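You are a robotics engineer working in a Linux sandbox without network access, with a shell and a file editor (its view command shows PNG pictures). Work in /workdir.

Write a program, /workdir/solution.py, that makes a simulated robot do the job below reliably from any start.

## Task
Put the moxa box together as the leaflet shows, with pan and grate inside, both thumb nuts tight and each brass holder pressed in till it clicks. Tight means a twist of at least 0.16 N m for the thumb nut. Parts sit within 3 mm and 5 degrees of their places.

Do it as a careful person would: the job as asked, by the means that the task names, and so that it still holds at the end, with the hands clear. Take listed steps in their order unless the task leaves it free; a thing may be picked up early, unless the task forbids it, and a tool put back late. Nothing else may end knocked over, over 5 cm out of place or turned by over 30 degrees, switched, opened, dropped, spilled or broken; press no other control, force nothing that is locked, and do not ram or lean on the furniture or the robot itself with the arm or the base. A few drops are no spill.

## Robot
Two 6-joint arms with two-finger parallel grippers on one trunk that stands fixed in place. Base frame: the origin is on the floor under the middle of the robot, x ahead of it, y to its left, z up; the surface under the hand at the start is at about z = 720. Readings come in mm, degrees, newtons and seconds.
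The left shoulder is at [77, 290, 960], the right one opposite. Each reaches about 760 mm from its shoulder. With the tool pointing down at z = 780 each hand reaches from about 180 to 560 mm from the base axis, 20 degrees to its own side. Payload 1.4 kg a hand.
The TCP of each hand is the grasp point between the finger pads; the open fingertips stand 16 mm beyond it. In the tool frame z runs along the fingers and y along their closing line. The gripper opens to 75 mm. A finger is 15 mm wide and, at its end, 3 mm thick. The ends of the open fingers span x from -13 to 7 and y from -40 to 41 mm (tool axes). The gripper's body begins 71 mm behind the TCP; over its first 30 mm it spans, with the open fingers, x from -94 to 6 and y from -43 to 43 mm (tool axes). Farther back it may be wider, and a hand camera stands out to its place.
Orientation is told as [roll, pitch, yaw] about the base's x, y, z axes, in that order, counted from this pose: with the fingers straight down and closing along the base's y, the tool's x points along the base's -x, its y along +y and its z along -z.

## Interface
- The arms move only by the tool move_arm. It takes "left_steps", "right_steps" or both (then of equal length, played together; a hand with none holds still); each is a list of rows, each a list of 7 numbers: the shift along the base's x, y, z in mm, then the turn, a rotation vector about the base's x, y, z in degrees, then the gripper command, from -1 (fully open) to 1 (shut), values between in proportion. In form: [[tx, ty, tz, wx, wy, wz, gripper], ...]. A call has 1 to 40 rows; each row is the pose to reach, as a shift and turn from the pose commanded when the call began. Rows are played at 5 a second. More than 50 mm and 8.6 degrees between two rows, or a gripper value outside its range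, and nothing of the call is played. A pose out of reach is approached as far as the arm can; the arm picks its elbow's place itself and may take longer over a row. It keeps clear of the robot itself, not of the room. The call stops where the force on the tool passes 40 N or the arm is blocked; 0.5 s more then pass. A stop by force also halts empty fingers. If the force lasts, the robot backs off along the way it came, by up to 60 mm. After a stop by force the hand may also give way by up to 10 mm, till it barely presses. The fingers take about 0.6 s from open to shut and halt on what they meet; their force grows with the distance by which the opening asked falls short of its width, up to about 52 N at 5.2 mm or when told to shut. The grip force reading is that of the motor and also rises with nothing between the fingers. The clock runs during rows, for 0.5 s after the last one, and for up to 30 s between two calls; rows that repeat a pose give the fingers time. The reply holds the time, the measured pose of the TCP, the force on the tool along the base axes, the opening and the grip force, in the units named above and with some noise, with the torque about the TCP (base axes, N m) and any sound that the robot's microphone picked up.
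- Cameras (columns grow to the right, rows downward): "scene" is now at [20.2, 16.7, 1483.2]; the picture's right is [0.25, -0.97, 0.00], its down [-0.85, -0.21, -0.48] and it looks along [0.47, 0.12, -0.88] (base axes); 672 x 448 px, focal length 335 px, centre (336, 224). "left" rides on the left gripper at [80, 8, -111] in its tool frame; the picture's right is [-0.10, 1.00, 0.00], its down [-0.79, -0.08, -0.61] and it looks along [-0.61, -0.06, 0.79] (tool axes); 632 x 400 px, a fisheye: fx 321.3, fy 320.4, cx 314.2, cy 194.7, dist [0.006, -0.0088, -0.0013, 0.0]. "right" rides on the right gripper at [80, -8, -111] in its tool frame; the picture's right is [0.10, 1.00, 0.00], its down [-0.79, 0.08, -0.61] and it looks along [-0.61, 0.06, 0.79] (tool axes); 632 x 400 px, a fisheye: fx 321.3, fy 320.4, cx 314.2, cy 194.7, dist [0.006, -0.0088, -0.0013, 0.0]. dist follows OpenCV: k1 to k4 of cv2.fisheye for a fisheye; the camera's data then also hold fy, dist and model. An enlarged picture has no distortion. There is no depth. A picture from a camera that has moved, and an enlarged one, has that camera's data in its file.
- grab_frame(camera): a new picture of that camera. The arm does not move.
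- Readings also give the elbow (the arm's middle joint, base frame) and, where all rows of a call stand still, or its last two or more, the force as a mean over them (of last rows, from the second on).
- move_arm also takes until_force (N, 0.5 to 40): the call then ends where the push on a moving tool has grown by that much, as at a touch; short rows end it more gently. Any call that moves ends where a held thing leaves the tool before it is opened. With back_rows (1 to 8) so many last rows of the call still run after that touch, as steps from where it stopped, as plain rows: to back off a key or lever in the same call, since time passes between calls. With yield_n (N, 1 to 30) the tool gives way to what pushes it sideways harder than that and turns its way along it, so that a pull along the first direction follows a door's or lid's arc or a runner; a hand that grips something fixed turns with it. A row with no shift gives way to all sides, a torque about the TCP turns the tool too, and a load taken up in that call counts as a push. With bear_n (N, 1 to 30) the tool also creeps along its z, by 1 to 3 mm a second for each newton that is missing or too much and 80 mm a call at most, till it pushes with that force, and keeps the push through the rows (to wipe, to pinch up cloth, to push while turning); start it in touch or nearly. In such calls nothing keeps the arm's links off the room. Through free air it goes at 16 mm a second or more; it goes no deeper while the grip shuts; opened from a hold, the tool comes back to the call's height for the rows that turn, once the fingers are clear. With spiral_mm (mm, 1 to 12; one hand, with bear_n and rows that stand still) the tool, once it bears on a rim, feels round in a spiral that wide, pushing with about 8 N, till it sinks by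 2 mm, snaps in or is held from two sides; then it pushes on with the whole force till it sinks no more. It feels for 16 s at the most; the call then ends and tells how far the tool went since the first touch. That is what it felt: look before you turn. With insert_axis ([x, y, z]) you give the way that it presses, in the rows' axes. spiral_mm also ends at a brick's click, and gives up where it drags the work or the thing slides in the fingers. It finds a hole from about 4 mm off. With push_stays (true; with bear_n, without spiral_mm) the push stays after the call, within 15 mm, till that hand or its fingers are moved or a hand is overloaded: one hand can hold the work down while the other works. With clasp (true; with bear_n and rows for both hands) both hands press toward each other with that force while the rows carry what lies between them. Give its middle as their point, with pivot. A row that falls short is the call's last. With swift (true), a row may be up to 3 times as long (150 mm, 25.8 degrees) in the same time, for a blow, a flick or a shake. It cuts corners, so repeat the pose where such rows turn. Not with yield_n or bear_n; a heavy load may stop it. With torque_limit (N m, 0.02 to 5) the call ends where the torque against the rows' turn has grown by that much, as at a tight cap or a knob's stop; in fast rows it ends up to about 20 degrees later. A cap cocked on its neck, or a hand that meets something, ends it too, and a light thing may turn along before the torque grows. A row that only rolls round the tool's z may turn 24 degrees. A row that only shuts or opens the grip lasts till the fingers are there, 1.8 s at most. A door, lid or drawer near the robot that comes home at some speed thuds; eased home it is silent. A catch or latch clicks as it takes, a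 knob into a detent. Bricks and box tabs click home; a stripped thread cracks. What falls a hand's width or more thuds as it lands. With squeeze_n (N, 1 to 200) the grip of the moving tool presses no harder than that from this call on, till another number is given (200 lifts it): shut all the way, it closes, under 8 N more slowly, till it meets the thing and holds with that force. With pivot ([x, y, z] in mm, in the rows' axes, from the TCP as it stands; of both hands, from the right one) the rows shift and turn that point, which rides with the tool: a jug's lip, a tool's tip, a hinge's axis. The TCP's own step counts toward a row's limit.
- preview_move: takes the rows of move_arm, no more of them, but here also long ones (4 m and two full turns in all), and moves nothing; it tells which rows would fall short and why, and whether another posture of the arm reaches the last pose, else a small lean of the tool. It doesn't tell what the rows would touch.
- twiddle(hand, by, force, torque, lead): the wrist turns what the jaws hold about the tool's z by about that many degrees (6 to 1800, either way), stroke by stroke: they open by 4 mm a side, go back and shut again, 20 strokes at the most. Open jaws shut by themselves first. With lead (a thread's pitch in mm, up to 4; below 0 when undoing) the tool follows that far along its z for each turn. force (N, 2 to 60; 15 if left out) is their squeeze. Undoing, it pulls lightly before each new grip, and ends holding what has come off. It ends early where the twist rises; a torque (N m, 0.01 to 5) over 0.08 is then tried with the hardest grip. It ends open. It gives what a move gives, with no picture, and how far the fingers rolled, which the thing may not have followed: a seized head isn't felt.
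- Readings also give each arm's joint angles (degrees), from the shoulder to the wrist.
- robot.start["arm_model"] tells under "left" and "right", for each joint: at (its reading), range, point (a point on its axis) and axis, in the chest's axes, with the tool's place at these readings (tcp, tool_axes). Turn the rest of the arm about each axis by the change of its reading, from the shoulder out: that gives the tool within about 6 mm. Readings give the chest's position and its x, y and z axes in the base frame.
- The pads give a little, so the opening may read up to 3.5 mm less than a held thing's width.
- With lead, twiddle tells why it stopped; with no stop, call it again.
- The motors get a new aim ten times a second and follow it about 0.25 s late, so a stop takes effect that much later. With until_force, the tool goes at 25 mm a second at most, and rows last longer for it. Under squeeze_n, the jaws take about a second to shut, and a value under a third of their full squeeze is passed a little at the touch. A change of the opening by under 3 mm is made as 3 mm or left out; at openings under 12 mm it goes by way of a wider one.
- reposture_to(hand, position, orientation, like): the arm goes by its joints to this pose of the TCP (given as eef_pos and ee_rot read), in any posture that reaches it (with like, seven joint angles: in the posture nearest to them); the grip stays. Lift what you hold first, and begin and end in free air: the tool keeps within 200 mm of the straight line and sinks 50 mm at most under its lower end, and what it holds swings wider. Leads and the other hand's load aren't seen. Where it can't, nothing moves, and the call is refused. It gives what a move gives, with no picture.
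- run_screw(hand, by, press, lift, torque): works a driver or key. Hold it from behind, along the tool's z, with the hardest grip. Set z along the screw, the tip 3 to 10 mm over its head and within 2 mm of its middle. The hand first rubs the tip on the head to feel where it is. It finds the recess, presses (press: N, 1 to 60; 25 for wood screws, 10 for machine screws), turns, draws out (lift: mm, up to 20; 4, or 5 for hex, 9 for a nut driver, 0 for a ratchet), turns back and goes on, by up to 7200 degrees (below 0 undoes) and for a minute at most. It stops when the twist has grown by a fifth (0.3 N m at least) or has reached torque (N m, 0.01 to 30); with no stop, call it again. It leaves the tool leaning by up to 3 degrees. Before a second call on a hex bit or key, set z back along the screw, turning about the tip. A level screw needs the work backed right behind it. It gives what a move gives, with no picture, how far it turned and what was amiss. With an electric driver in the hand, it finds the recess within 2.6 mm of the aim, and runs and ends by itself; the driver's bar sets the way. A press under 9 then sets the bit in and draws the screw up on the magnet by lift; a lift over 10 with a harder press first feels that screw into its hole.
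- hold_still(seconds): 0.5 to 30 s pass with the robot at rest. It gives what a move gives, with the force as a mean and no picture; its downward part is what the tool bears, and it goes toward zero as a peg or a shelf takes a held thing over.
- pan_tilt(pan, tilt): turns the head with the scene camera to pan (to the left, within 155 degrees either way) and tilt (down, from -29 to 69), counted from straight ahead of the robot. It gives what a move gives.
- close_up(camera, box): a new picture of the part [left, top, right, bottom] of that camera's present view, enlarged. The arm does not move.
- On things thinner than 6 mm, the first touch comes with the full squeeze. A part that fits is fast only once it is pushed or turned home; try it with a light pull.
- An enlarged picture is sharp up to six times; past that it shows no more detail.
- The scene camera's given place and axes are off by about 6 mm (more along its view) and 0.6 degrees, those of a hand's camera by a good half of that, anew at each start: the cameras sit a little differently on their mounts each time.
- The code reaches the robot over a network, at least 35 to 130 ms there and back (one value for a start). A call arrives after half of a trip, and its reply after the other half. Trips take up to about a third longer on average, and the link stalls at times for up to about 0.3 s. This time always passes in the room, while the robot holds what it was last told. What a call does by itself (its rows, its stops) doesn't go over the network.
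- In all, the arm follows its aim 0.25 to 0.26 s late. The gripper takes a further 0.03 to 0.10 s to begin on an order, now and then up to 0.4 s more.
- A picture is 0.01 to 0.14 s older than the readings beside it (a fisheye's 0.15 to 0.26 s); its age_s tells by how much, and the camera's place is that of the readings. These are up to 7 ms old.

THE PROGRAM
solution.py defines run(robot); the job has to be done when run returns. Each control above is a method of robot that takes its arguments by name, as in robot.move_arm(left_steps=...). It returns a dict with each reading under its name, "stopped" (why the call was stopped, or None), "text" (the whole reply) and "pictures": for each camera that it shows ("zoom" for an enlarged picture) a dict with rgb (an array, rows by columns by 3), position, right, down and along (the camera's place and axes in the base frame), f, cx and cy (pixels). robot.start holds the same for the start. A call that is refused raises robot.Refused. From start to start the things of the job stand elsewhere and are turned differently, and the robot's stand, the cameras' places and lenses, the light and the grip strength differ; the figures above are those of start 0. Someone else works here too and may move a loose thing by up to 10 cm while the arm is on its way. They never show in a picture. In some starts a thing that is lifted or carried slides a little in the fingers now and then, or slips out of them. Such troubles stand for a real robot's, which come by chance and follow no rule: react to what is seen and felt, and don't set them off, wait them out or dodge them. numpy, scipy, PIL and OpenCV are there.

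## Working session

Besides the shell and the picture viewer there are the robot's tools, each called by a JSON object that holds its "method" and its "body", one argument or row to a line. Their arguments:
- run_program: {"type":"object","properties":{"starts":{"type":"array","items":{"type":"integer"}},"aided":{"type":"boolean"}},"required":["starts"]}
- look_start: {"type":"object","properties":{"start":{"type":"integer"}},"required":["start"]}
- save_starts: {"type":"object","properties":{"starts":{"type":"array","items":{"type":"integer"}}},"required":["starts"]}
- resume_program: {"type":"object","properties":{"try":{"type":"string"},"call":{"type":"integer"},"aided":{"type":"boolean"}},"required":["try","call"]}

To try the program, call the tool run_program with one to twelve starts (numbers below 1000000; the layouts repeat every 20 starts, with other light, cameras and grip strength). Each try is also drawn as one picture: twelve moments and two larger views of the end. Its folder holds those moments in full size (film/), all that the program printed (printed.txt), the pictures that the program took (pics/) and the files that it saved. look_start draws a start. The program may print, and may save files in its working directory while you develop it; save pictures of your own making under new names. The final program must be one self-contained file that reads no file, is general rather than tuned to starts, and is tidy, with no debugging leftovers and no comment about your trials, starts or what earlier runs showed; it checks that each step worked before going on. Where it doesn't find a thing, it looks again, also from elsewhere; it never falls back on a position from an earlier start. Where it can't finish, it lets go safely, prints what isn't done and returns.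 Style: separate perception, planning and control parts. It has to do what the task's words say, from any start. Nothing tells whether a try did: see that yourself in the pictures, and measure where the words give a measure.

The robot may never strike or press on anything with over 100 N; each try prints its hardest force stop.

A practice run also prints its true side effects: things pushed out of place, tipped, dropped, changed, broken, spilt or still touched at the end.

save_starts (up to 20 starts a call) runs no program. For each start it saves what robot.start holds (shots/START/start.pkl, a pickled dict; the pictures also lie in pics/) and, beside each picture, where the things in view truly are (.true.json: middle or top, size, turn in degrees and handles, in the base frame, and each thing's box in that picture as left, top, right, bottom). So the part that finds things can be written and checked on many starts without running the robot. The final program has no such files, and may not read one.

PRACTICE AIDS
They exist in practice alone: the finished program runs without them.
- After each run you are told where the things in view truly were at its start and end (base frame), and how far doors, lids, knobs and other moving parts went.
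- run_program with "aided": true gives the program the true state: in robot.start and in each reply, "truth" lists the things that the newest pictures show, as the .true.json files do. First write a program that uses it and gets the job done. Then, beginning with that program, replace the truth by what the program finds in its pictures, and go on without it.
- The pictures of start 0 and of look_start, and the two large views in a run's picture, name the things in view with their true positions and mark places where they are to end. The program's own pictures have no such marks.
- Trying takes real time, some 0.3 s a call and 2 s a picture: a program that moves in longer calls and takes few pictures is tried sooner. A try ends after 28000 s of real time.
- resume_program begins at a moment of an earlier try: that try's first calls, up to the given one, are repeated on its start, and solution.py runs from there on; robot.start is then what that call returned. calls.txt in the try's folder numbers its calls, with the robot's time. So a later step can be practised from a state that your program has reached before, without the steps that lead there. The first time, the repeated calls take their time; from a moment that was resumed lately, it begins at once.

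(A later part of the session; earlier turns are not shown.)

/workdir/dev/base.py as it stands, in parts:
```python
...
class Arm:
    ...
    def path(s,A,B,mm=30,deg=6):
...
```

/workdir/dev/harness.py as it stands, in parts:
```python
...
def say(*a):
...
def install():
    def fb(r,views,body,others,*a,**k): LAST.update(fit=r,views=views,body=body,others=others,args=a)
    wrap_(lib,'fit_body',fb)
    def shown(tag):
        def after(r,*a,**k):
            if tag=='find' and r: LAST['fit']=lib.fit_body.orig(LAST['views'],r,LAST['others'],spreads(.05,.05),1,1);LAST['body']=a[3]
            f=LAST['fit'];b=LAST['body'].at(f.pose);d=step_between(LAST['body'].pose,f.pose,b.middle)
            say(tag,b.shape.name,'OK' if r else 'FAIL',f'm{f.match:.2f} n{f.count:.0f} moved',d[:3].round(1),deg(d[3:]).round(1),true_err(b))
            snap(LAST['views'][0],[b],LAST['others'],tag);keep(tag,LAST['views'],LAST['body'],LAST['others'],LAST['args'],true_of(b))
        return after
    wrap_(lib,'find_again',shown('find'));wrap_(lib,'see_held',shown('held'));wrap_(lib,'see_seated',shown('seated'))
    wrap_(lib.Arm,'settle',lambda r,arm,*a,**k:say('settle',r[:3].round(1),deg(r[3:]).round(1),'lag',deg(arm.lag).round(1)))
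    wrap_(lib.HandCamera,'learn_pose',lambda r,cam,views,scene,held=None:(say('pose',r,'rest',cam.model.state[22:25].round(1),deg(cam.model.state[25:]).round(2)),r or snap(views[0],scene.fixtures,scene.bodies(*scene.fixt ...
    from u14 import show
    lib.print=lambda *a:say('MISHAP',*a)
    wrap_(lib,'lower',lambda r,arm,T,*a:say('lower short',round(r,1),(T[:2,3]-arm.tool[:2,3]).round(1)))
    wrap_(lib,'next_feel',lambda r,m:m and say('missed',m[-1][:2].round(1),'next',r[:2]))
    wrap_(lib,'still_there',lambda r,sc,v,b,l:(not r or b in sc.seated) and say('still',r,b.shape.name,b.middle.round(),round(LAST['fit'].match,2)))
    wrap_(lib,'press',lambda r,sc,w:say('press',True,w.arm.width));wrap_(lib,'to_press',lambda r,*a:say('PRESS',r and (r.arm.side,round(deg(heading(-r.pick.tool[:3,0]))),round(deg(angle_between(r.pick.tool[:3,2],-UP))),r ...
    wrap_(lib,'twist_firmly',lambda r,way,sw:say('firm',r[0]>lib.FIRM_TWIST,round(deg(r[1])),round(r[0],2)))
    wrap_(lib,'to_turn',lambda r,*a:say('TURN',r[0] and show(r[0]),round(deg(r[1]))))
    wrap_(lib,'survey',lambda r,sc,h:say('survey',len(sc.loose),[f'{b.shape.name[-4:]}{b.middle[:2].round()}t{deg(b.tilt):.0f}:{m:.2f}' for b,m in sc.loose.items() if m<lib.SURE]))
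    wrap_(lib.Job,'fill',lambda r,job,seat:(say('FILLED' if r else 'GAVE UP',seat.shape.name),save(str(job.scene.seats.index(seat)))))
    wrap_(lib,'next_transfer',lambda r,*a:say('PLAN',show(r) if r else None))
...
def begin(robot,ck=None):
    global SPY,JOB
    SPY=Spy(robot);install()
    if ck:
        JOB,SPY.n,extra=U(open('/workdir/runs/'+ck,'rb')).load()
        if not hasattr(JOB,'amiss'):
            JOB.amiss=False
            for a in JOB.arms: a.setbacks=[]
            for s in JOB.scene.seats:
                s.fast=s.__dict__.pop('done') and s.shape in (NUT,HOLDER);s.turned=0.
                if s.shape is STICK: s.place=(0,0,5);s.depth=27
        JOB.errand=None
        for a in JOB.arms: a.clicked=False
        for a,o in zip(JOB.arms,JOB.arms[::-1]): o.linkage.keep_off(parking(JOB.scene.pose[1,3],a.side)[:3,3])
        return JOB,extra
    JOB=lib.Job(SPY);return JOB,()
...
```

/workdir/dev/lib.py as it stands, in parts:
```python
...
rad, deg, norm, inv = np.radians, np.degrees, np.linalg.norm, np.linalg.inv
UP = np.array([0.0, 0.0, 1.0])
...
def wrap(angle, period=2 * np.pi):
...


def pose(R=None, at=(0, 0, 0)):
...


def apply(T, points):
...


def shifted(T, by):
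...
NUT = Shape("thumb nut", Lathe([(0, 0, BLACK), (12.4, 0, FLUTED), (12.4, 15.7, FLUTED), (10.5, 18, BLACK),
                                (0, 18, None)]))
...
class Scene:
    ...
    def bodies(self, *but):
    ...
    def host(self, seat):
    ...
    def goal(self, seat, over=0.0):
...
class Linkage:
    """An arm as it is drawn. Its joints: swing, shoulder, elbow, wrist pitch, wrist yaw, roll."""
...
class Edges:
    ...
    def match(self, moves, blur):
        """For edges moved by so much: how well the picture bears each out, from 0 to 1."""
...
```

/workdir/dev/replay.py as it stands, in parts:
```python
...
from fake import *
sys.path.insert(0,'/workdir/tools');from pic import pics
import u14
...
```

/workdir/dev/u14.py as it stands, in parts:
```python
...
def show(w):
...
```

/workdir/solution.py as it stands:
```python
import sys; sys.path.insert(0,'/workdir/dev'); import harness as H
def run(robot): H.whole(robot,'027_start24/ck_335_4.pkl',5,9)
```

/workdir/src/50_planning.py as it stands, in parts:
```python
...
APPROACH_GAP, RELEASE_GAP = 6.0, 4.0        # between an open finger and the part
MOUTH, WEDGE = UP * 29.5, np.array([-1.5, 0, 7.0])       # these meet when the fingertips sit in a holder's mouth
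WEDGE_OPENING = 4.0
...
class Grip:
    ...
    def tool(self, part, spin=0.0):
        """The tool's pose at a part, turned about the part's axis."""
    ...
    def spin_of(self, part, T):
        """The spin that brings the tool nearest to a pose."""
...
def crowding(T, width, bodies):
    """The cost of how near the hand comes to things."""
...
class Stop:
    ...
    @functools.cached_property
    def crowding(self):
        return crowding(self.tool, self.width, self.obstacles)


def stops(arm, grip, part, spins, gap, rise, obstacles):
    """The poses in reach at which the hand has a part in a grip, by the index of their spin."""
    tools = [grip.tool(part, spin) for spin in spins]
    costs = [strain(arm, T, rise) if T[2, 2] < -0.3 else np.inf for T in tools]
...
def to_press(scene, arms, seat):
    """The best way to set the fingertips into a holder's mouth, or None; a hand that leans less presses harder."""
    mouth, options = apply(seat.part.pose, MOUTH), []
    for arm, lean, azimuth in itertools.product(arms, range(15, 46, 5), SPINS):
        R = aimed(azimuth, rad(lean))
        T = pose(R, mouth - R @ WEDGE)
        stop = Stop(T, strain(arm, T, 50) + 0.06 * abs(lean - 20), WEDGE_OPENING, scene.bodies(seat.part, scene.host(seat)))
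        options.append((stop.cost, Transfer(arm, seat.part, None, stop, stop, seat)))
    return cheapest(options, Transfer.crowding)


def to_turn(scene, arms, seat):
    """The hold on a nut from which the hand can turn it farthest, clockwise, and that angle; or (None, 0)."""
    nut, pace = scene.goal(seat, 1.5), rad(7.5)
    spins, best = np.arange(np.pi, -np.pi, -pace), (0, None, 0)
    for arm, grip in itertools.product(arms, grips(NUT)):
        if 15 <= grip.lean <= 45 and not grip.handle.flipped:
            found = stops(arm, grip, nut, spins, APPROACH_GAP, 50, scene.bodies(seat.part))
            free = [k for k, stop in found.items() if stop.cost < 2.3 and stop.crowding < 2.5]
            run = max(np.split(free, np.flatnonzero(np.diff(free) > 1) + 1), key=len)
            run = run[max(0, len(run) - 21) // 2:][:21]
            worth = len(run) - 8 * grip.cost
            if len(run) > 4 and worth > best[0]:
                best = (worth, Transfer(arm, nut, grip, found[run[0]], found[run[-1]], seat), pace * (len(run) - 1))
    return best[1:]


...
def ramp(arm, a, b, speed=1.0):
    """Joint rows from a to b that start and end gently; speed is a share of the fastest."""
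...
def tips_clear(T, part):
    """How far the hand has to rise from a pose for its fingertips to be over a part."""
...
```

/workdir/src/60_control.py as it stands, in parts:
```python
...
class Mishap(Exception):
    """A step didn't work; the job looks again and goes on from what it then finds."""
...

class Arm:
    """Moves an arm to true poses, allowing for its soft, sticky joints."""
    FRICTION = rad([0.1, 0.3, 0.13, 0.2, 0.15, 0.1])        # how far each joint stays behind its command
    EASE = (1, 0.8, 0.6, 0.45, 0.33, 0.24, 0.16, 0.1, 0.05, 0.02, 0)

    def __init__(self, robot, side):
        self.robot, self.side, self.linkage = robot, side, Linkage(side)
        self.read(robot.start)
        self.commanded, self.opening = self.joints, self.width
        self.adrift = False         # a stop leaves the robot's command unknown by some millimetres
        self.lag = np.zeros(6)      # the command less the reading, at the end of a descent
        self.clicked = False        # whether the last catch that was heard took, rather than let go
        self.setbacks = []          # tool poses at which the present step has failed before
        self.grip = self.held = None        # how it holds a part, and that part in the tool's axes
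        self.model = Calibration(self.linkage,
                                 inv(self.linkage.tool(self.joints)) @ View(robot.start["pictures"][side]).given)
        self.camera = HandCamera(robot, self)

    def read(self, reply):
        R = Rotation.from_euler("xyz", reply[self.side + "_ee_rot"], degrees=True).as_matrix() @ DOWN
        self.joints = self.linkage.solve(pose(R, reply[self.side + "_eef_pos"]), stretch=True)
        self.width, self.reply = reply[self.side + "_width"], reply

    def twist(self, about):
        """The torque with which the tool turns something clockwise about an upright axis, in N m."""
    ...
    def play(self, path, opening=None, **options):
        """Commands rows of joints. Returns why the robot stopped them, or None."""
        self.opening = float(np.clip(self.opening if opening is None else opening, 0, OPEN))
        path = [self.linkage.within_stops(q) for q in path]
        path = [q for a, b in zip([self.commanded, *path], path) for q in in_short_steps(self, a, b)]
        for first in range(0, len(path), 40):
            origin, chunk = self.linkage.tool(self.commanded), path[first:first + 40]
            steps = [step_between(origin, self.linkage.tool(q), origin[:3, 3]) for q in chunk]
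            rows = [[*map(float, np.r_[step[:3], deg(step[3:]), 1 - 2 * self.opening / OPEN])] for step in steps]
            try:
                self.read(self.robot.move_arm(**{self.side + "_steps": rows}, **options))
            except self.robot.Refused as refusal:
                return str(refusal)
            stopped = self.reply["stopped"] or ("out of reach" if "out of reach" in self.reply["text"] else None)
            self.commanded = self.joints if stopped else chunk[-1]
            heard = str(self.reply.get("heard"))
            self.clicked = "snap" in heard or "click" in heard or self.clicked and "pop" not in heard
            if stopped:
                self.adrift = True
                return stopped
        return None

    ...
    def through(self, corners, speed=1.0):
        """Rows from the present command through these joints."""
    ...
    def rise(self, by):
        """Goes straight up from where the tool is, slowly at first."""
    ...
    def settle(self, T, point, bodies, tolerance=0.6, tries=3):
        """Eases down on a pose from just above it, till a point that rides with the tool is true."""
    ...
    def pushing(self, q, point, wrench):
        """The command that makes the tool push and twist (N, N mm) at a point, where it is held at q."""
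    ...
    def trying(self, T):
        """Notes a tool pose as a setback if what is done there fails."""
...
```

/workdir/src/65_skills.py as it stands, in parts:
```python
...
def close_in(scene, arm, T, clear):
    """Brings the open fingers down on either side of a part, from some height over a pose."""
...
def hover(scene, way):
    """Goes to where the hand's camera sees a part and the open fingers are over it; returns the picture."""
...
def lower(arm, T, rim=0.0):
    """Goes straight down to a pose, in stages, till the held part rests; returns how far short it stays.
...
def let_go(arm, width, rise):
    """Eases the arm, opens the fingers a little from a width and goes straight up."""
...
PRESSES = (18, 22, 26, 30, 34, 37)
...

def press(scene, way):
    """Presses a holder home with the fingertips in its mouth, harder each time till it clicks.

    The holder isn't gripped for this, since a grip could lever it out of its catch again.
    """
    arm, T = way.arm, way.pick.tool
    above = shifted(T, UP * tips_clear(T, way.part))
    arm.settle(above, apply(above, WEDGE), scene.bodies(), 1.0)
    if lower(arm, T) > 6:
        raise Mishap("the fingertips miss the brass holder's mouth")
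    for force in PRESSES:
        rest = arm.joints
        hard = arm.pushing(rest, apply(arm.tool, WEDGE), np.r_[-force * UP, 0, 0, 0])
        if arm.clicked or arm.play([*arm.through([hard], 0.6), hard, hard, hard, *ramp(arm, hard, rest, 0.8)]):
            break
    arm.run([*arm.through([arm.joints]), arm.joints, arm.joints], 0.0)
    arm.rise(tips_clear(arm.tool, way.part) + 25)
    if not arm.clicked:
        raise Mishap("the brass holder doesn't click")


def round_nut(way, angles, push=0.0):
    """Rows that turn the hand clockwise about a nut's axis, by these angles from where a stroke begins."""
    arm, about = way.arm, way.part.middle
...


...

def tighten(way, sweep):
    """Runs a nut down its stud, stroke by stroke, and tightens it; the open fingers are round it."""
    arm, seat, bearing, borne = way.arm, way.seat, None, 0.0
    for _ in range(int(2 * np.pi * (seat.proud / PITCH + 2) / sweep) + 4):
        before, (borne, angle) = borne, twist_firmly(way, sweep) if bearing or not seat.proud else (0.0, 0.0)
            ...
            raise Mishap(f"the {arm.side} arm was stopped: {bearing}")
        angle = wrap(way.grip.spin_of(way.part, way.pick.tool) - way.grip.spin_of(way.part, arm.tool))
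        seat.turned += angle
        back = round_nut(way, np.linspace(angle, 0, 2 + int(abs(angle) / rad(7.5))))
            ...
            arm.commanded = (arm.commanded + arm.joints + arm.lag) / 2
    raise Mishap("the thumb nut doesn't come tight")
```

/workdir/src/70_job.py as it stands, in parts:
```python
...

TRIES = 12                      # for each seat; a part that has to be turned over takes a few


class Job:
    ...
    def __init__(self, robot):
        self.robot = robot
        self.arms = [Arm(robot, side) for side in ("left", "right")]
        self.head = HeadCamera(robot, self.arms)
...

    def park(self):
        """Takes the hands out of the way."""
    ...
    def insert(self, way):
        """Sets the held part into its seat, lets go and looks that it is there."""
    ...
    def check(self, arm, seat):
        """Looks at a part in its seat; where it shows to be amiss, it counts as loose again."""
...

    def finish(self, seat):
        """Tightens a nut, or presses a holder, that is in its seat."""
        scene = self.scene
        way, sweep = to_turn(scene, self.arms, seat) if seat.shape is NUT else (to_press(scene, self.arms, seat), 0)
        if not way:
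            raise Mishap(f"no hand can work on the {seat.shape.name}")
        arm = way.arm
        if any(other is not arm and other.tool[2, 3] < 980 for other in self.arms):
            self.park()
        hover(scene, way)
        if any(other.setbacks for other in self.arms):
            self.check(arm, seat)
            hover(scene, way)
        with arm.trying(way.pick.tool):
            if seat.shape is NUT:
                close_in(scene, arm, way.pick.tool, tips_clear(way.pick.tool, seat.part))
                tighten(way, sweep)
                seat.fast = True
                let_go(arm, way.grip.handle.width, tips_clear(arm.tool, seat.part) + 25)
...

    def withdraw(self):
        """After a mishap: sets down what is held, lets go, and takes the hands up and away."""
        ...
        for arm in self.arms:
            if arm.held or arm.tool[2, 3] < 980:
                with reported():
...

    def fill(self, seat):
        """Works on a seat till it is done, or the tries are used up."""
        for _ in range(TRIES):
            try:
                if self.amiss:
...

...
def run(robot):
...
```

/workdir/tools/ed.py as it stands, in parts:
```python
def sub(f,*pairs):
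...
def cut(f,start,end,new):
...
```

```bash
cd /workdir; cat tools/ed.py; cat > /tmp/e1.py <<'EOF'
import sys; sys.path.insert(0,'/workdir/tools')
from ed import *
sub('src/50_planning.py',
'''MOUTH, WEDGE = UP * 29.5, np.array([-1.5, 0, 7.0]) ''','''MOUTH, WEDGE = UP * 29.5, np.array([-1.5, 0, 9.0]) ''',
'''    def crowding(self):
        return self.pick.crowding if self.pick.crowding == np.inf else self.pick.crowding + self.drop.crowding
''','''    def crowding(self):
        return self.pick.crowding if self.pick.crowding == np.inf else self.pick.crowding + self.drop.crowding

    def turn_to(self, T):
        """How far the hand turns clockwise about the part's axis, from where it takes the part to a pose."""
        return wrap(self.grip.spin_of(self.part, self.pick.tool) - self.grip.spin_of(self.part, T))
''',
'''    mouth, options = apply(seat.part.pose, MOUTH), []
''','''    mouth, others, options = apply(seat.part.pose, MOUTH), scene.bodies(seat.part, scene.host(seat)), []
''',
'''WEDGE_OPENING, scene.bodies(seat.part, scene.host(seat)))''','''WEDGE_OPENING, others)''',
'''    """The hold on a nut from which the hand can turn it farthest, clockwise, and that angle; or (None, 0)."""
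    nut, pace = scene.goal(seat, 1.5), rad(7.5)
    spins, best = np.arange(np.pi, -np.pi, -pace), (0, None, 0)
''','''    """The longest stroke by which a hand can turn a nut clockwise, or None."""
    nut, spins, best = scene.goal(seat, 1.5), rad(np.arange(180, -180, -7.5)), (0, None)
''',
'''found[run[0]], found[run[-1]], seat), pace * (len(run) - 1))
    return best[1:]''','''found[run[0]], found[run[-1]], seat))
    return best[1]''')
sub('src/60_control.py',
'''class Arm:
''','''class Ear:
    """Follows by its sounds whether a catch has taken, or has let go again."""
    clicked = False

    def listen(self, reply):
        heard = str(reply.get("heard"))
        self.clicked = "snap" in heard or "click" in heard or self.clicked and "pop" not in heard


class Arm:
''',
'''    def __init__(self, robot, side):
        self.robot, self.side, self.linkage = robot, side, Linkage(side)
''','''    def __init__(self, robot, side, ear):
        self.robot, self.side, self.ear, self.linkage = robot, side, ear, Linkage(side)
''',
'''        self.clicked = False        # whether the last catch that was heard took, rather than let go
''','',
'''            heard = str(self.reply.get("heard"))
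            self.clicked = "snap" in heard or "click" in heard or self.clicked and "pop" not in heard
''','',
'''        self.width, self.reply = reply[self.side + "_width"], reply
''','''        self.width, self.reply = reply[self.side + "_width"], reply
        self.ear.listen(reply)
''')
cut('src/65_skills.py','def press(scene, way):','def round_nut','''def press(scene, way):
    """Presses a holder home with the fingertips in its mouth, harder each time till it clicks.

    The holder isn't gripped for this, since a grip could lever it out of its catch again.
    """
    arm, T = way.arm, way.pick.tool
    above = shifted(T, UP * tips_clear(T, way.part))
    arm.settle(above, apply(above, WEDGE), scene.bodies(), 1.5, 2)
    if lower(arm, T) > 6.5:
        raise Mishap("the fingertips miss the brass holder's mouth")
    for force in PRESSES:
        rest = arm.joints
        hard = arm.pushing(rest, apply(arm.tool, WEDGE), np.r_[-force * UP, 0, 0, 0])
        if arm.play([*arm.through([hard], 0.6), hard, hard, hard, *ramp(arm, hard, rest, 0.8)]) or arm.ear.clicked:
            break
    arm.run([*arm.through([arm.joints]), arm.joints, arm.joints], 0.0)
    arm.rise(tips_clear(arm.tool, way.part) + 25)
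    way.seat.fast = arm.ear.clicked
    if not way.seat.fast:
        raise Mishap("the brass holder doesn't click")


''')
sub('src/65_skills.py',
'''def tighten(way, sweep):
    """Runs a nut down its stud, stroke by stroke, and tightens it; the open fingers are round it."""
    arm, seat, bearing, borne = way.arm, way.seat, None, 0.0
''','''def screw_down(way):
    """Runs a nut down its stud, stroke by stroke, till it is tight; the open fingers are round it."""
    arm, seat, sweep, bearing, borne = way.arm, way.seat, way.turn_to(way.drop.tool), None, 0.0
''',
'''        angle = wrap(way.grip.spin_of(way.part, way.pick.tool) - way.grip.spin_of(way.part, arm.tool))
''','''        angle = way.turn_to(arm.tool)
''',
'''    raise Mishap("the thumb nut doesn't come tight")''','''    raise Mishap("the thumb nut doesn't come tight")


def tighten(scene, way):
    """Takes a nut that is on its stud, screws it tight and lets go."""
    arm, seat = way.arm, way.seat
    close_in(scene, arm, way.pick.tool, tips_clear(way.pick.tool, seat.part))
    screw_down(way)
    seat.fast = True
    let_go(arm, way.grip.handle.width, tips_clear(arm.tool, seat.part) + 25)''')
cut('src/70_job.py','    def finish(self, seat):','    def withdraw','''    def finish(self, seat):
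        """Tightens a nut, or presses a holder, that is in its seat."""
        scene = self.scene
        planner, skill = (to_turn, tighten) if seat.shape is NUT else (to_press, press)
        way = planner(scene, self.arms, seat)
        if not way:
            raise Mishap(f"no hand can work on the {seat.shape.name}")
        if any(arm is not way.arm and arm.tool[2, 3] < CLEAR_HEIGHT for arm in self.arms):
            self.park()
        hover(scene, way)
        if any(arm.setbacks for arm in self.arms):
            self.check(way.arm, seat)
            hover(scene, way)
        with way.arm.trying(way.pick.tool):
            skill(scene, way)
        self.check(way.arm, seat)

''')
sub('src/70_job.py',
'''takes a few
''','''takes a few
CLEAR_HEIGHT = 980              # a hand this high is out of the way
''',
'''        self.robot = robot
        self.arms = [Arm(robot, side) for''','''        self.robot, self.ear = robot, Ear()
        self.arms = [Arm(robot, side, self.ear) for''',
'''arm.tool[2, 3] < 980:''','''arm.tool[2, 3] < CLEAR_HEIGHT:''',
'''        """Works on a seat till it is done, or the tries are used up."""
''','''        """Works on a seat till it is done, or the tries are used up."""
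        self.ear.clicked = False
''')
sub('dev/harness.py',
"say('TURN',r[0] and show(r[0]),round(deg(r[1])))","say('TURN',r and show(r),r and round(deg(r.turn_to(r.drop.tool))))",
"        for a in JOB.arms: a.clicked=False\n","        JOB.ear=lib.Ear()\n        for a in JOB.arms: a.ear=JOB.ear\n")
EOF
python3 /tmp/e1.py && python3 tools/build.py && python3 tools/build.py /tmp/sol.py && awk 'length>120' /tmp/sol.py; python3 -m pyflakes /tmp/sol.py 2>&1 | head; cat tools/build.py
```

```text
def sub(f,*pairs):
    f='/workdir/'+f;s=open(f).read()
    for a,b in zip(pairs[::2],pairs[1::2]):
        assert s.count(a)==1,(f,a,s.count(a));s=s.replace(a,b)
    open(f,'w').write(s)
def cut(f,start,end,new):
    f='/workdir/'+f;s=open(f).read();assert s.count(start)==1,(start,s.count(start));a=s.index(start);b=s.index(end,a+1) if end else len(s)
    open(f,'w').write(s[:a]+new+s[b:])
python3.13: No module named pyflakes
import glob,sys
out=sys.argv[1] if len(sys.argv)>1 else '/workdir/dev/lib.py'
open(out,'w').write(''.join(open(f).read() for f in sorted(glob.glob('/workdir/src/*.py'))).rstrip()+'\n')
```

```bash
cd /workdir
printf "import sys; sys.path.insert(0,'/workdir/dev'); import harness as H\ndef run(robot): H.whole(robot)\n" > solution.py; cat dev/brief.sh; cat dev/story.sh
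```

```text
#!/bin/bash
# brief.sh RUN : the unusual lines of each start
for d in /workdir/runs/$1*; do echo "=== $(basename $d) $(grep -c '' $d/printed.txt) lines; $(grep -E 'RESULT' $d/printed.txt)"; grep -E "MISHAP|DROPPED|TRUTH|missed|GAVE|firm|FAIL|CRASH|press False|still False|PLAN None|board az|pose False|Error" $d/printed.txt | cut -c1-150; grep -h "heard" $d/calls.log | grep -v "heard: snap" | awk '{print "   call",$1,$2,$(NF-1),$NF}'; done
#!/bin/bash
# story.sh RUNDIR FROM TO : plans, drops, mishaps, with repeats folded
awk -F'[][ ]' -v a=${2:-0} -v b=${3:-99999} '$2>=a && $2<=b' /workdir/runs/$1/printed.txt | grep -E "MISHAP|DROPPED|TRUTH|GAVE|FAIL|CRASH|press False|PLAN [lr]|FILLED|find " | grep -v "forced drop" | sed -E 's/ moved \[[^]]*\] \[[^]]*\]//; s/ yaw.*//; s/ +/ /g' | awk '{k=$0; sub(/^\[[0-9]+ t[0-9]+\] /,"",k); if (k!=p) print; p=k}' | cut -c1-${W:-150}
```

{"method": "run_program", "body": {
  "starts": [206,210,204,43,132,34],
  "aided": true
}}

```text
start 206: the program ran to its end; ended at 1292 s after 647 calls; force stops 0; side effects: none; picture: runs/037_start206/film.png
truly, at the start (base frame, mm): ash pan middle [388.0, 340.0, 743.0], turned -90.0 degrees; ember grate middle [393.0, 500.0, 743.0], turned -90.0 degrees; moxa box lid middle [543.0, 400.0, 752.0], turned -90.0 degrees; moxa stick middle [478.0, -55.0, 779.0], turned -90.0 degrees; moxa stick middle [478.0, -118.0, 779.0], turned -90.0 degrees; moxa stick middle [478.0, -181.0, 779.0], turned -90.0 degrees; moxa stick middle [478.0, -244.0, 779.0], turned -90.0 degrees; thumb nut middle [361.0, 232.0, 743.0], turned 101.0 degrees; thumb nut middle [363.0, 153.0, 743.0], turned -171.0 degrees; brass holder middle [347.0, 25.0, 750.0], turned -117.0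 degrees; brass holder middle [330.0, -220.0, 750.0], turned 43.0 degrees; brass holder middle [293.0, -156.0, 736.0], turned -56.0 degrees; brass holder middle [333.0, -336.0, 734.0], turned -57.0 degrees; moxa box work board middle [488.0, 150.0, 736.0], turned -90.0 degrees; moxa box middle [568.0, 150.0, 775.0], turned -90.0 degrees
truly, at the end (base frame, mm): moxa box lid middle [568.0, 149.0, 812.0], turned -90.0 degrees; moxa stick middle [601.0, 109.0, 835.0], turned -69.0 degrees; moxa stick middle [602.0, 189.0, 835.0], turned -58.0 degrees; moxa stick middle [535.0, 190.0, 835.0], turned -50.0 degrees; moxa stick middle [536.0, 109.0, 835.0], turned -60.0 degrees; thumb nut middle [567.0, 71.0, 813.0], turned 51.0 degrees; thumb nut middle [568.0, 229.0, 813.0], turned 175.0 degrees; brass holder middle [601.0, 109.0, 802.0], turned -95.0 degrees; brass holder middle [535.0, 190.0, 802.0], turned 96.0 degrees; brass holder middle [601.0, 189.0, 802.0], turned -14.0 degrees; brass holder middle [535.0, 110.0, 802.0], turned 140.0 degrees
 yaw -90.0/-90.0
[628 t1254] settle [0.1 0.1 1.5] [ 0.5 -0.4  0. ] lag [ 0.1  0.3  0.1 -0.2 -0.2 -0.1]
[633 t1266] pose True rest [-0.2 -0.   0.2] [0.02 0.06 0.19]
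[633 t1266] held moxa stick OK m0.79 n88 moved [ 0.3 -0.   1.1] [ 0.1 -0.2 -0. ] err[-0.7  1.   0.6] tilt 0.2/0 yaw -58.9/-59.0
[633 t1266] held moxa stick OK m0.79 n88 moved [-0. -0.  0.] [ 0. -0. -0.] err[-0.7  1.   0.6] tilt 0.2/0 yaw -58.9/-59.0
[636 t1276] settle [0.5 0.5 0.7] [ 0.1  0.  -0.1] lag [ 0.2  0.   0.6 -0.5 -0.2  0.2]
[639 t1281] lower short -1.2 [-0.7 -1.1]
[643 t1286] pose True rest [-0.2 -0.1  0.1] [0.02 0.08 0.16]
[644 t1286] seated moxa stick OK m0.90 n172 moved [ 0.6  0.  -1.2] [-0.1  0.1 -0. ] err[-0.7  1.4 -0.2] tilt 0.2/0 yaw -90.0/-60.0
[645 t1292] FILLED moxa stick
[645 t1292] CHECKPOINT 12
[647 t1292] still True moxa stick [599. 110. 836.] 0.91
[647 t1292] still True moxa stick [599. 190. 836.] 0.93
[647 t1292] still True moxa stick [533. 190. 836.] 0.92
[647 t1292] still True moxa stick [533. 110. 836.] 0.85
[647 t1292] LAST LOOK True
[647 t1292] RESULT [1, 1, 1, 1, 1, 1, 1, 1, 1, 1, 1, 1, 1]

start 210: the program ran to its end; ended at 1594 s after 779 calls; force stops 0; side effects: none; picture: runs/037_start210/film.png
truly, at the start (base frame, mm): ash pan middle [388.0, 340.0, 743.0], turned -90.0 degrees; ember grate middle [393.0, 500.0, 743.0], turned -90.0 degrees; moxa box lid middle [543.0, 400.0, 752.0], turned -90.0 degrees; moxa stick middle [478.0, -55.0, 779.0], turned -90.0 degrees; moxa stick middle [478.0, -118.0, 779.0], turned -90.0 degrees; moxa stick middle [478.0, -181.0, 779.0], turned -90.0 degrees; moxa stick middle [478.0, -244.0, 779.0], turned -90.0 degrees; thumb nut middle [295.0, 138.0, 729.0], turned 75.0 degrees; thumb nut middle [341.0, 194.0, 743.0], turned -170.0 degrees; brass holder middle [547.0, -190.0, 750.0], turned -143.0 degrees; brass holder middle [273.0, -140.0, 736.0], turned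 -33.0 degrees; brass holder middle [295.0, -4.0, 736.0], turned 152.0 degrees; brass holder middle [336.0, -262.0, 750.0], turned -95.0 degrees; moxa box work board middle [488.0, 150.0, 736.0], turned -90.0 degrees; moxa box middle [568.0, 150.0, 775.0], turned -90.0 degrees
truly, at the end (base frame, mm): moxa box lid middle [567.0, 151.0, 812.0], turned -90.0 degrees; moxa stick middle [599.0, 110.0, 835.0], turned -68.0 degrees; moxa stick middle [600.0, 190.0, 835.0], turned -56.0 degrees; moxa stick middle [534.0, 191.0, 835.0], turned -65.0 degrees; moxa stick middle [534.0, 111.0, 835.0], turned -54.0 degrees; thumb nut middle [567.0, 71.0, 813.0], turned 123.0 degrees; thumb nut middle [568.0, 229.0, 813.0], turned 173.0 degrees; brass holder middle [534.0, 191.0, 802.0], turned 160.0 degrees; brass holder middle [533.0, 111.0, 802.0], turned 173.0 degrees; brass holder middle [599.0, 110.0, 802.0], turned -174.0 degrees; brass holder middle [600.0, 190.0, 802.0], turned -14.0 degrees
-90.0/-90.0
[760 t1553] settle [-0.7  0.5 -0.2] [ 0.2 -0.2 -0.1] lag [ 0.  -0.   0.7 -0.4  0.1  0. ]
[765 t1567] pose True rest [ 0.9 -0.8  0.4] [0.06 0.01 0.05]
[765 t1567] held moxa stick OK m0.78 n85 moved [-0.1 -0.1  1.3] [ 0.1 -0.   0. ] err[ 0.8 -0.2  2. ] tilt 0.3/0 yaw -52.6/-53.0
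[765 t1567] held moxa stick OK m0.78 n85 moved [-0. -0.  0.] [ 0. -0. -0.] err[ 0.8 -0.2  2. ] tilt 0.3/0 yaw -52.6/-53.0
[768 t1577] settle [-0.3 -0.2 -1. ] [ 0.1 -0.   0.1] lag [ 0.1 -0.   0.6 -0.4  0.1  0.2]
[771 t1583] lower short -1.4 [-0.9 -1.3]
[775 t1588] pose True rest [ 0.4 -0.3  0.2] [0.07 0.06 0.15]
[776 t1588] seated moxa stick OK m0.89 n180 moved [ 0.4  0.1 -0.7] [-0.3  0.3 -0. ] err[ 0.7 -0.8  0.3] tilt 0.4/0 yaw -90.1/-54.0
[777 t1594] FILLED moxa stick
[777 t1594] CHECKPOINT 12
[779 t1594] still True moxa stick [592. 122. 836.] 0.91
[779 t1594] still True moxa stick [591. 202. 836.] 0.9
[779 t1594] still True moxa stick [525. 202. 836.] 0.91
[779 t1594] still True moxa stick [526. 122. 836.] 0.83
[779 t1594] LAST LOOK True
[779 t1594] RESULT [1, 1, 1, 1, 1, 1, 1, 1, 1, 1, 1, 1, 1]

start 204: the program ran to its end; ended at 1425 s after 766 calls; force stops 0; side effects: none; picture: runs/037_start204/film.png
truly, at the start (base frame, mm): ash pan middle [388.0, 240.0, 743.0], turned -90.0 degrees; ember grate middle [393.0, 400.0, 743.0], turned -90.0 degrees; moxa box lid middle [543.0, 300.0, 752.0], turned -90.0 degrees; moxa stick middle [478.0, -155.0, 779.0], turned -90.0 degrees; moxa stick middle [478.0, -218.0, 779.0], turned -90.0 degrees; moxa stick middle [478.0, -281.0, 779.0], turned -90.0 degrees; moxa stick middle [478.0, -344.0, 779.0], turned -90.0 degrees; thumb nut middle [432.0, 63.0, 743.0], turned 109.0 degrees; thumb nut middle [362.0, 12.0, 743.0], turned -115.0 degrees; brass holder middle [378.0, -279.0, 750.0], turned 115.0 degrees; brass holder middle [261.0, -279.0, 736.0], turned 50.0 degrees; brass holder middle [534.0, -243.0, 750.0], turned 175.0 degrees; brass holder middle [348.0, -375.0, 750.0], turned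 64.0 degrees; moxa box work board middle [488.0, 50.0, 736.0], turned -90.0 degrees; moxa box middle [568.0, 50.0, 775.0], turned -90.0 degrees
truly, at the end (base frame, mm): ash pan middle [566.0, 50.0, 751.0], turned -90.0 degrees; moxa box lid middle [569.0, 52.0, 812.0], turned -90.0 degrees; moxa stick middle [603.0, 12.0, 835.0], turned -76.0 degrees; moxa stick middle [602.0, 91.0, 835.0], turned -60.0 degrees; moxa stick middle [536.0, 92.0, 835.0], turned -50.0 degrees; moxa stick middle [536.0, 11.0, 835.0], turned -48.0 degrees; thumb nut middle [568.0, 130.0, 813.0], turned 96.0 degrees; thumb nut middle [568.0, -28.0, 813.0], turned -146.0 degrees; brass holder middle [602.0, 12.0, 802.0], turned 143.0 degrees; brass holder middle [536.0, 92.0, 802.0], turned -129.0 degrees; brass holder middle [536.0, 12.0, 802.0], turned -117.0 degrees; brass holder middle [602.0, 92.0, 802.0], turned 52.0 degrees
0/-90.0
[746 t1386] settle [-0.3 -0.1 -0.5] [ 0.1  0.  -0.1] lag [ 0.2  0.2  0.1 -0.2 -0.3 -0. ]
[751 t1399] pose True rest [-0.2 -0.4 -0.9] [ 0.19 -0.24  0.17]
[751 t1399] held moxa stick OK m0.81 n78 moved [ 0.  -0.4  0.9] [-0.7 -0.1  0.1] err[-0.4 -0.3 -0.9] tilt 1.0/1 yaw -47.8/-48.0
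[752 t1399] held moxa stick OK m0.81 n181 moved [0.1 0.2 0. ] [0. 0. 0.] err[-0.3 -0.1 -0.9] tilt 0.9/1 yaw -47.8/-48.0
[755 t1409] settle [ 0.  -0.8 -0.1] [ 0.1  0.2 -0.1] lag [ 0.1 -0.3  0.1 -0.1 -0.2 -0.2]
[758 t1414] lower short 0.1 [-0.9 -1.6]
[762 t1419] pose True rest [-0.3 -0.7 -0.6] [ 0.16 -0.26  0.15]
[763 t1419] seated moxa stick OK m0.87 n159 moved [ 1.2  1.  -2.5] [-0.1 -0.   0. ] err[ 0.5 -0.2 -1.5] tilt 0.1/0 yaw -89.9/-48.0
[764 t1424] FILLED moxa stick
[764 t1424] CHECKPOINT 12
[766 t1424] still True moxa stick [577.  13. 836.] 0.91
[766 t1424] still True moxa stick [577.  93. 836.] 0.89
[766 t1424] still True moxa stick [511.  93. 836.] 0.87
[766 t1424] still True moxa stick [511.  13. 836.] 0.79
[766 t1424] LAST LOOK True
[766 t1424] RESULT [1, 1, 1, 1, 1, 1, 1, 1, 1, 1, 1, 1, 1]

start 43: the program ran to its end; ended at 1324 s after 672 calls; force stops 1, the hardest at 40 N; side effects: none; picture: runs/037_start43/film.png
truly, at the start (base frame, mm): ash pan middle [396.0, 212.0, 743.0], turned 125.0 degrees; ember grate middle [393.0, 500.0, 743.0], turned -90.0 degrees; moxa box lid middle [543.0, 400.0, 752.0], turned -90.0 degrees; moxa stick middle [478.0, -55.0, 779.0], turned -90.0 degrees; moxa stick middle [478.0, -118.0, 779.0], turned -90.0 degrees; moxa stick middle [478.0, -181.0, 779.0], turned -90.0 degrees; moxa stick middle [478.0, -244.0, 779.0], turned -90.0 degrees; thumb nut middle [296.0, 258.0, 729.0], turned 162.0 degrees; thumb nut middle [413.0, 100.0, 743.0], turned -90.0 degrees; brass holder middle [385.0, 8.0, 750.0], turned 104.0 degrees; brass holder middle [493.0, -14.0, 750.0], turned -71.0 degrees; brass holder middle [364.0, 98.0, 750.0], turned 10.0 degrees; brass holder middle [330.0, -253.0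, 750.0], turned -133.0 degrees; moxa box work board middle [488.0, 150.0, 736.0], turned -90.0 degrees; moxa box middle [568.0, 150.0, 775.0], turned -90.0 degrees
truly, at the end (base frame, mm): moxa box lid middle [567.0, 151.0, 812.0], turned -91.0 degrees; moxa stick middle [600.0, 111.0, 835.0], turned -58.0 degrees; moxa stick middle [601.0, 191.0, 835.0], turned -59.0 degrees; moxa stick middle [535.0, 191.0, 835.0], turned -65.0 degrees; moxa stick middle [534.0, 111.0, 835.0], turned -61.0 degrees; thumb nut middle [567.0, 71.0, 813.0], turned 127.0 degrees; thumb nut middle [568.0, 229.0, 813.0], turned -97.0 degrees; brass holder middle [601.0, 191.0, 802.0], turned 141.0 degrees; brass holder middle [535.0, 192.0, 802.0], turned -8.0 degrees; brass holder middle [600.0, 111.0, 802.0], turned 23.0 degrees; brass holder middle [534.0, 112.0, 802.0], turned -102.0 degrees
/-90.0
[652 t1286] settle [ 0.6 -0.   0.3] [0.1 0.2 0.1] lag [ 0.2  0.3  0.4 -0.4 -0.3 -0. ]
[657 t1299] pose True rest [-0.3 -0.2  0.1] [ 0.01 -0.07  0.17]
[657 t1299] held moxa stick OK m0.78 n84 moved [1.4 0.8 2.1] [ 0.  -0.7 -0.6] err[ 0.5 -0.8 -0.2] tilt 0.6/1 yaw -60.7/-60.0
[658 t1299] held moxa stick OK m0.85 n158 moved [-0.2 -0.1  0.2] [ 0. -0.  0.] err[ 0.4 -0.9 -0. ] tilt 0.6/1 yaw -60.7/-60.0
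[661 t1308] settle [ 0.8  1.3 -0.1] [ 0.3 -0.  -0.2] lag [ 0.2  0.3 -0.1  0.2 -0.2  0.1]
[664 t1314] lower short -1.8 [ 0.3 -1.4]
[668 t1319] pose True rest [ 0.1 -0.7  0.2] [ 0.   -0.12  0.09]
[669 t1319] seated moxa stick OK m0.85 n165 moved [-0.4  0.5 -1.3] [-0.2  0.1 -0. ] err[-0.  -0.4 -0.3] tilt 0.2/0 yaw -90.1/-61.0
[670 t1324] FILLED moxa stick
[670 t1324] CHECKPOINT 12
[672 t1324] still True moxa stick [600. 122. 836.] 0.88
[672 t1324] still True moxa stick [600. 202. 836.] 0.91
[672 t1324] still True moxa stick [534. 203. 836.] 0.89
[672 t1324] still True moxa stick [534. 123. 836.] 0.83
[672 t1324] LAST LOOK True
[672 t1324] RESULT [1, 1, 1, 1, 1, 1, 1, 1, 1, 1, 1, 1, 1]

start 132: the program ran to its end; ended at 1255 s after 647 calls; force stops 0; side effects: none; picture: runs/037_start132/film.png
truly, at the start (base frame, mm): ash pan middle [316.0, 219.0, 741.0], turned 23.0 degrees; ember grate middle [393.0, 500.0, 743.0], turned -90.0 degrees; moxa box lid middle [543.0, 400.0, 752.0], turned -90.0 degrees; moxa stick middle [478.0, -55.0, 779.0], turned -90.0 degrees; moxa stick middle [478.0, -118.0, 779.0], turned -90.0 degrees; moxa stick middle [478.0, -181.0, 779.0], turned -90.0 degrees; moxa stick middle [478.0, -244.0, 779.0], turned -90.0 degrees; thumb nut middle [416.0, 107.0, 743.0], turned -173.0 degrees; thumb nut middle [346.0, 108.0, 743.0], turned -14.0 degrees; brass holder middle [293.0, -131.0, 736.0], turned 90.0 degrees; brass holder middle [314.0, 18.0, 736.0], turned -21.0 degrees; brass holder middle [581.0, -164.0, 750.0], turned -101.0 degrees; brass holder middle [291.0, -257.0, 736.0], turned -172.0 degrees; moxa box work board middle [488.0, 150.0, 736.0], turned -90.0 degrees; moxa box middle [568.0, 150.0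, 775.0], turned -90.0 degrees
truly, at the end (base frame, mm): moxa box lid middle [567.0, 150.0, 812.0], turned -90.0 degrees; moxa stick middle [600.0, 110.0, 835.0], turned -66.0 degrees; moxa stick middle [600.0, 190.0, 835.0], turned -49.0 degrees; moxa stick middle [533.0, 191.0, 835.0], turned -55.0 degrees; moxa stick middle [534.0, 110.0, 835.0], turned -60.0 degrees; thumb nut middle [567.0, 229.0, 813.0], turned -179.0 degrees; thumb nut middle [567.0, 71.0, 813.0], turned -37.0 degrees; brass holder middle [600.0, 110.0, 802.0], turned 142.0 degrees; brass holder middle [534.0, 110.0, 802.0], turned -25.0 degrees; brass holder middle [533.0, 190.0, 802.0], turned -106.0 degrees; brass holder middle [599.0, 190.0, 802.0], turned -105.0 degrees

[627 t1217] settle [-0.9 -0.2 -0.1] [ 0.2 -0.1 -0.1] lag [ 0.2  0.   0.3 -0.   0.1 -0.2]
[632 t1229] pose True rest [0.2 0.1 0.5] [-0.02  0.07  0.16]
[632 t1229] held moxa stick OK m0.83 n91 moved [ 0.9  0.8 -3.6] [ 0.6 -0.6 -0.1] err[ 0.4 -1.   1. ] tilt 0.7/0 yaw -56.0/-60.0
[633 t1229] held moxa stick OK m0.87 n164 moved [-0.2 -0.   0.2] [ 0.  -0.1 -0. ] err[ 0.3 -1.   1.1] tilt 0.9/0 yaw -56.0/-60.0
[636 t1239] settle [-0.6  0.8 -0.1] [-0.2 -0.   0.3] lag [ 0.2  0.   0.6 -0.3  0.2 -0.3]
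[639 t1245] lower short -0.8 [-0.2 -1.8]
[643 t1250] pose True rest [ 0.5 -0.2  0.4] [-0.    0.05  0.13]
[644 t1250] seated moxa stick OK m0.88 n170 moved [ 0.4 -0.2 -0.9] [-0.3  0.3 -0. ] err[ 1.  -0.2  0.1] tilt 0.4/0 yaw -90.0/-60.0
[645 t1255] FILLED moxa stick
[645 t1255] CHECKPOINT 12
[647 t1255] still True moxa stick [597. 117. 836.] 0.92
[647 t1255] still True moxa stick [596. 197. 836.] 0.91
[647 t1255] still True moxa stick [530. 196. 836.] 0.94
[647 t1255] still True moxa stick [531. 116. 836.] 0.88
[647 t1255] LAST LOOK True
[647 t1255] RESULT [1, 1, 1, 1, 1, 1, 1, 1, 1, 1, 1, 1, 1]

start 34: the program ran to its end; ended at 1296 s after 665 calls; force stops 0; side effects: none; picture: runs/037_start34/film.png
truly, at the start (base frame, mm): ash pan middle [310.0, 265.0, 740.0], turned 173.0 degrees; ember grate middle [393.0, 550.0, 743.0], turned -90.0 degrees; moxa box lid middle [543.0, 450.0, 752.0], turned -90.0 degrees; moxa stick middle [478.0, -5.0, 779.0], turned -90.0 degrees; moxa stick middle [478.0, -68.0, 779.0], turned -90.0 degrees; moxa stick middle [478.0, -131.0, 779.0], turned -90.0 degrees; moxa stick middle [478.0, -194.0, 779.0], turned -90.0 degrees; thumb nut middle [426.0, 221.0, 743.0], turned -100.0 degrees; thumb nut middle [379.0, 163.0, 743.0], turned -69.0 degrees; brass holder middle [411.0, -138.0, 750.0], turned -97.0 degrees; brass holder middle [417.0, 52.0, 750.0], turned -120.0 degrees; brass holder middle [382.0, -59.0, 750.0], turned -149.0 degrees; brass holder middle [289.0, -190.0, 736.0], turned -174.0 degrees; moxa box work board middle [488.0, 200.0, 736.0], turned -90.0 degrees; moxa box middle [568.0, 200.0, 775.0], turned -90.0 degrees
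truly, at the end (base frame, mm): moxa box lid middle [566.0, 201.0, 812.0], turned -90.0 degrees; moxa stick middle [599.0, 161.0, 835.0], turned -62.0 degrees; moxa stick middle [600.0, 241.0, 835.0], turned -55.0 degrees; moxa stick middle [534.0, 241.0, 835.0], turned -58.0 degrees; moxa stick middle [534.0, 161.0, 835.0], turned -61.0 degrees; thumb nut middle [568.0, 279.0, 813.0], turned -105.0 degrees; thumb nut middle [567.0, 121.0, 813.0], turned -73.0 degrees; brass holder middle [533.0, 161.0, 802.0], turned -54.0 degrees; brass holder middle [599.0, 161.0, 802.0], turned -93.0 degrees; brass holder middle [599.0, 241.0, 802.0], turned -93.0 degrees; brass holder middle [533.0, 241.0, 802.0], turned -129.0 degrees
0.0
[645 t1259] settle [-0.8  0.4 -0.1] [ 0.4 -0.3  0.3] lag [ 0.1  0.3  0.1 -0.2 -0.2 -0.1]
[650 t1271] pose True rest [-0.1 -0.5  0.2] [-0.04  0.18  0.31]
[650 t1271] held moxa stick OK m0.74 n95 moved [ 0.1 -0.1  0.9] [ 0.6 -0.4  0.2] err[ 1.6 -1.6  0.4] tilt 0.5/1 yaw -60.8/-61.0
[651 t1271] held moxa stick OK m0.77 n157 moved [-0.2 -0.   0.2] [ 0.  -0.3 -0. ] err[ 1.4 -1.6  0.6] tilt 0.5/1 yaw -60.9/-61.0
[654 t1281] settle [-0.8  1.2  3.6] [0.4 0.1 0. ] lag [ 0.1 -0.2  1.  -0.6  0.1 -0.1]
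[657 t1286] lower short -1.8 [-0.5 -0.2]
[661 t1291] pose True rest [ 0.3 -0.7  0.3] [0.01 0.07 0.27]
[662 t1291] seated moxa stick OK m0.89 n151 moved [-0.   0.8 -1.1] [-0.2  0.3 -0. ] err[ 1.1 -0.4 -0.1] tilt 0.4/0 yaw -90.0/-61.0
[663 t1296] FILLED moxa stick
[663 t1296] CHECKPOINT 12
[665 t1296] still True moxa stick [594. 158. 836.] 0.94
[665 t1296] still True moxa stick [594. 238. 836.] 0.91
[665 t1296] still True moxa stick [528. 238. 836.] 0.88
[665 t1296] still True moxa stick [528. 158. 836.] 0.86
[665 t1296] LAST LOOK True
[665 t1296] RESULT [1, 1, 1, 1, 1, 1, 1, 1, 1, 1, 1, 1, 1]
```

```bash
cd /workdir; bash dev/brief.sh 037 | grep -v "firm \|missed" | cut -c1-170; for d in runs/037_*; do echo $d missed $(grep -c missed $d/printed.txt); done
```

```text
=== 037_start132 244 lines; [647 t1255] RESULT [1, 1, 1, 1, 1, 1, 1, 1, 1, 1, 1, 1, 1]
[409 t861] pose False rest [-0.   0.2  0.1] [-0.02  0.03  0.  ]
=== 037_start204 278 lines; [766 t1424] RESULT [1, 1, 1, 1, 1, 1, 1, 1, 1, 1, 1, 1, 1]
[59 t49] find pan FAIL m0.33 n136 moved [ 0.7  0.3 -0.7] [-0.3 -0.2 -0.3] err[-5.9 86.3 -0.8] tilt 0.3/0 yaw -89.6/-90.0
[59 t49] MISHAP the pan isn't where it was
[512 t986] PLAN l holder [ 236. -275.] t180 g0.3 pick az-77 ln50 c0.0+0.4 -> board az-90 ln-35 c3.8+0.5 bend87
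=== 037_start206 266 lines; [647 t1292] RESULT [1, 1, 1, 1, 1, 1, 1, 1, 1, 1, 1, 1, 1]
[157 t215] MISHAP the left fingers met something on their way down
[273 t530] MISHAP the left fingers met something on their way down
[473 t979] PLAN r holder [ 332. -337.] t82 g1.1 pick az13 ln12 c0.0+0.2 -> board az60 ln11 c3.5+0.4 bend43
=== 037_start210 330 lines; [779 t1594] RESULT [1, 1, 1, 1, 1, 1, 1, 1, 1, 1, 1, 1, 1]
[385 t880] MISHAP the left arm was stopped: stopped in row 10 (left hand): the held thing left the tool; the commanded pose is now the measured one
[406 t916] MISHAP the left arm was stopped: stopped in row 10 (left hand): the held thing left the tool; the commanded pose is now the measured one
[422 t942] pose False rest [-0.1 -0.1 -0. ] [ 0.02 -0.01 -0.03]
[556 t1183] PLAN l holder [ 265. -129.] t180 g0.3 pick az-59 ln50 c0.0+0.4 -> board az-90 ln-35 c3.9+0.5 bend80
[564 t1214] MISHAP the left arm was stopped: stopped in row 9 (left hand): the held thing left the tool; the commanded pose is now the measured one
[578 t1226] PLAN l holder [293. -25.] t89 g0.7 pick az1 ln-4 c0.1+0.2 -> board az60 ln4 c3.5+0.4 bend100
[612 t1298] MISHAP the left arm was stopped: stopped in row 9 (left hand): the held thing left the tool; the commanded pose is now the measured one
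=== 037_start34 295 lines; [665 t1296] RESULT [1, 1, 1, 1, 1, 1, 1, 1, 1, 1, 1, 1, 1]
[95 t119] MISHAP the grate lies otherwise than it seemed
[113 t144] MISHAP the grate isn't in the fingers as it should be
[297 t563] MISHAP the left fingers met something on their way down
=== 037_start43 281 lines; [672 t1324] RESULT [1, 1, 1, 1, 1, 1, 1, 1, 1, 1, 1, 1, 1]
[113 t140] find lid FAIL m0.04 n271 moved [ 0.3  1.5 -0.3] [-1.9 -0.  -1.2] err[-47.  -61.6  -0.7] tilt 2.6/0 yaw -88.5/-93.0
[113 t140] MISHAP the lid isn't where it was
[595 t1191] held moxa stick FAIL m0.36 n81 moved [ 2.7 -0.5 -8.2] [2.5 9.7 3. ] err[ 2.3 -0.9 16.8] tilt 8.6/1 yaw -58.6/-60.0
[595 t1191] held moxa stick FAIL m0.37 n83 moved [ 1.7 -0.2 -7.4] [1.7 8.1 1.7] err[ 1.  -0.4 17.3] tilt 6.9/1 yaw -60.1/-60.0
[595 t1191] MISHAP the moxa stick doesn't show in the hand
runs/037_start132 missed 1
runs/037_start204 missed 4
runs/037_start206 missed 1
runs/037_start210 missed 9
runs/037_start34 missed 7
runs/037_start43 missed 5
```

```bash
cd /workdir; cat > dev/presstab.sh <<'EOF'
#!/bin/bash
# one line a press: plan, short, pushes, sounds
for d in /workdir/runs/$1*; do echo "== $(basename $d)"; awk '/^# PRESS/{p=1;line=$0;n=0;low=0;snd=""} p&&/^# lower/{low=1;line=line" short "$4" "$5$6$7;next} p&&low&&/^[0-9]+ t/{n++; if($0~/heard/){match($0,/heard: [a-z]*/);snd=snd" "substr($0,RSTART+7,RLENGTH-7)"@"n}; if($0~/stopped/)snd=snd" STOP@"n} p&&/^# (press|MISHAP)/{print line,"calls",n,snd,$0;p=0}' $d/calls.log | sed 's/np.float64//' | cut -c1-170; done
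EOF
bash dev/presstab.sh 037
```

```text
== 037_start132
# PRESS ('left', -15, 30, (0.6)) short 1.0 [-1.30.7] calls 3  snap@1 # press True 0.0
# PRESS ('left', -15, 25, (0.3)) short -0.0 [-1.-0.8] calls 3  snap@1 # press True 0.0
# PRESS ('left', -15, 20, (0.0)) short 0.5 [-0.70.6] calls 3  snap@1 # press True 0.0
# PRESS ('left', -30, 20, (0.0)) short -1.1 [-1.30.9] calls 4  snap@2 # press True 0.0
== 037_start204
# PRESS ('right', 30, 40, (1.2)) short 3.1 [-2.3-1.3] calls 3  snap@1 # press True 0.0
# PRESS ('left', -15, 35, (0.9)) short 1.4 [-2.5-1.2] calls 3  snap@1 # press True 0.0
# PRESS ('left', -15, 20, (0.0)) short -1.4 [-2.4-1.2] calls 3  snap@1 # press True 0.0
# PRESS ('left', -30, 30, (0.6)) short 0.7 [-1.50.7] calls 3  snap@1 # press True 0.0
== 037_start206
# PRESS ('left', -15, 30, (0.6)) short 1.9 [-1.40.3] calls 3  snap@1 # press True 0.0
# PRESS ('left', -15, 25, (0.4)) short -0.7 [-1.80.2] calls 3  snap@1 # press True 0.0
# PRESS ('left', -15, 20, (0.0)) short -1.0 [-1.90.4] calls 4  snap@2 # press True 0.0
# PRESS ('left', -15, 20, (0.0)) short -1.4 [-1.50.3] calls 4  snap@2 # press True 0.0
== 037_start210
# PRESS ('left', -15, 35, (0.9)) short 2.1 [-1.20.] calls 4  snap@2 # press True 0.0
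# PRESS ('left', 0, 30, (0.6)) short 4.9 [-3.7-0.4] calls 4  snap@2 # press True 0.0
# PRESS ('left', 0, 20, (0.0)) short -0.4 [-1.5-0.9] calls 3  snap@1 # press True 0.0
# PRESS ('left', -15, 20, (0.0)) short 0.2 [-1.70.4] calls 4  snap@2 # press True 0.0
== 037_start34
# PRESS ('left', -15, 25, (0.5)) short 0.8 [-1.0.3] calls 3  snap@1 # press True 0.0
# PRESS ('left', 0, 25, (0.3)) short 0.3 [-1.4-0.6] calls 3  snap@1 # press True 0.0
# PRESS ('left', 0, 20, (0.0)) short 1.7 [-1.-0.] calls 3  snap@1 # press True 0.0
# PRESS ('left', -15, 20, (0.0)) short -0.3 [-0.60.6] calls 3  snap@1 # press True 0.0
== 037_start43
# PRESS ('left', -15, 35, (0.9)) short 4.5 [-3.51.2] calls 3  snap@1 STOP@1 # press True 0.0
# PRESS ('left', -15, 30, (0.6)) short 1.4 [-2.1-0.2] calls 3  snap@1 # press True 0.0
# PRESS ('left', -15, 20, (0.0)) short 0.8 [-1.7-0.1] calls 3  snap@1 # press True 0.0
# PRESS ('left', -30, 20, (0.0)) short -1.1 [-2.4-0.4] calls 3  snap@1 # press True 0.0
```

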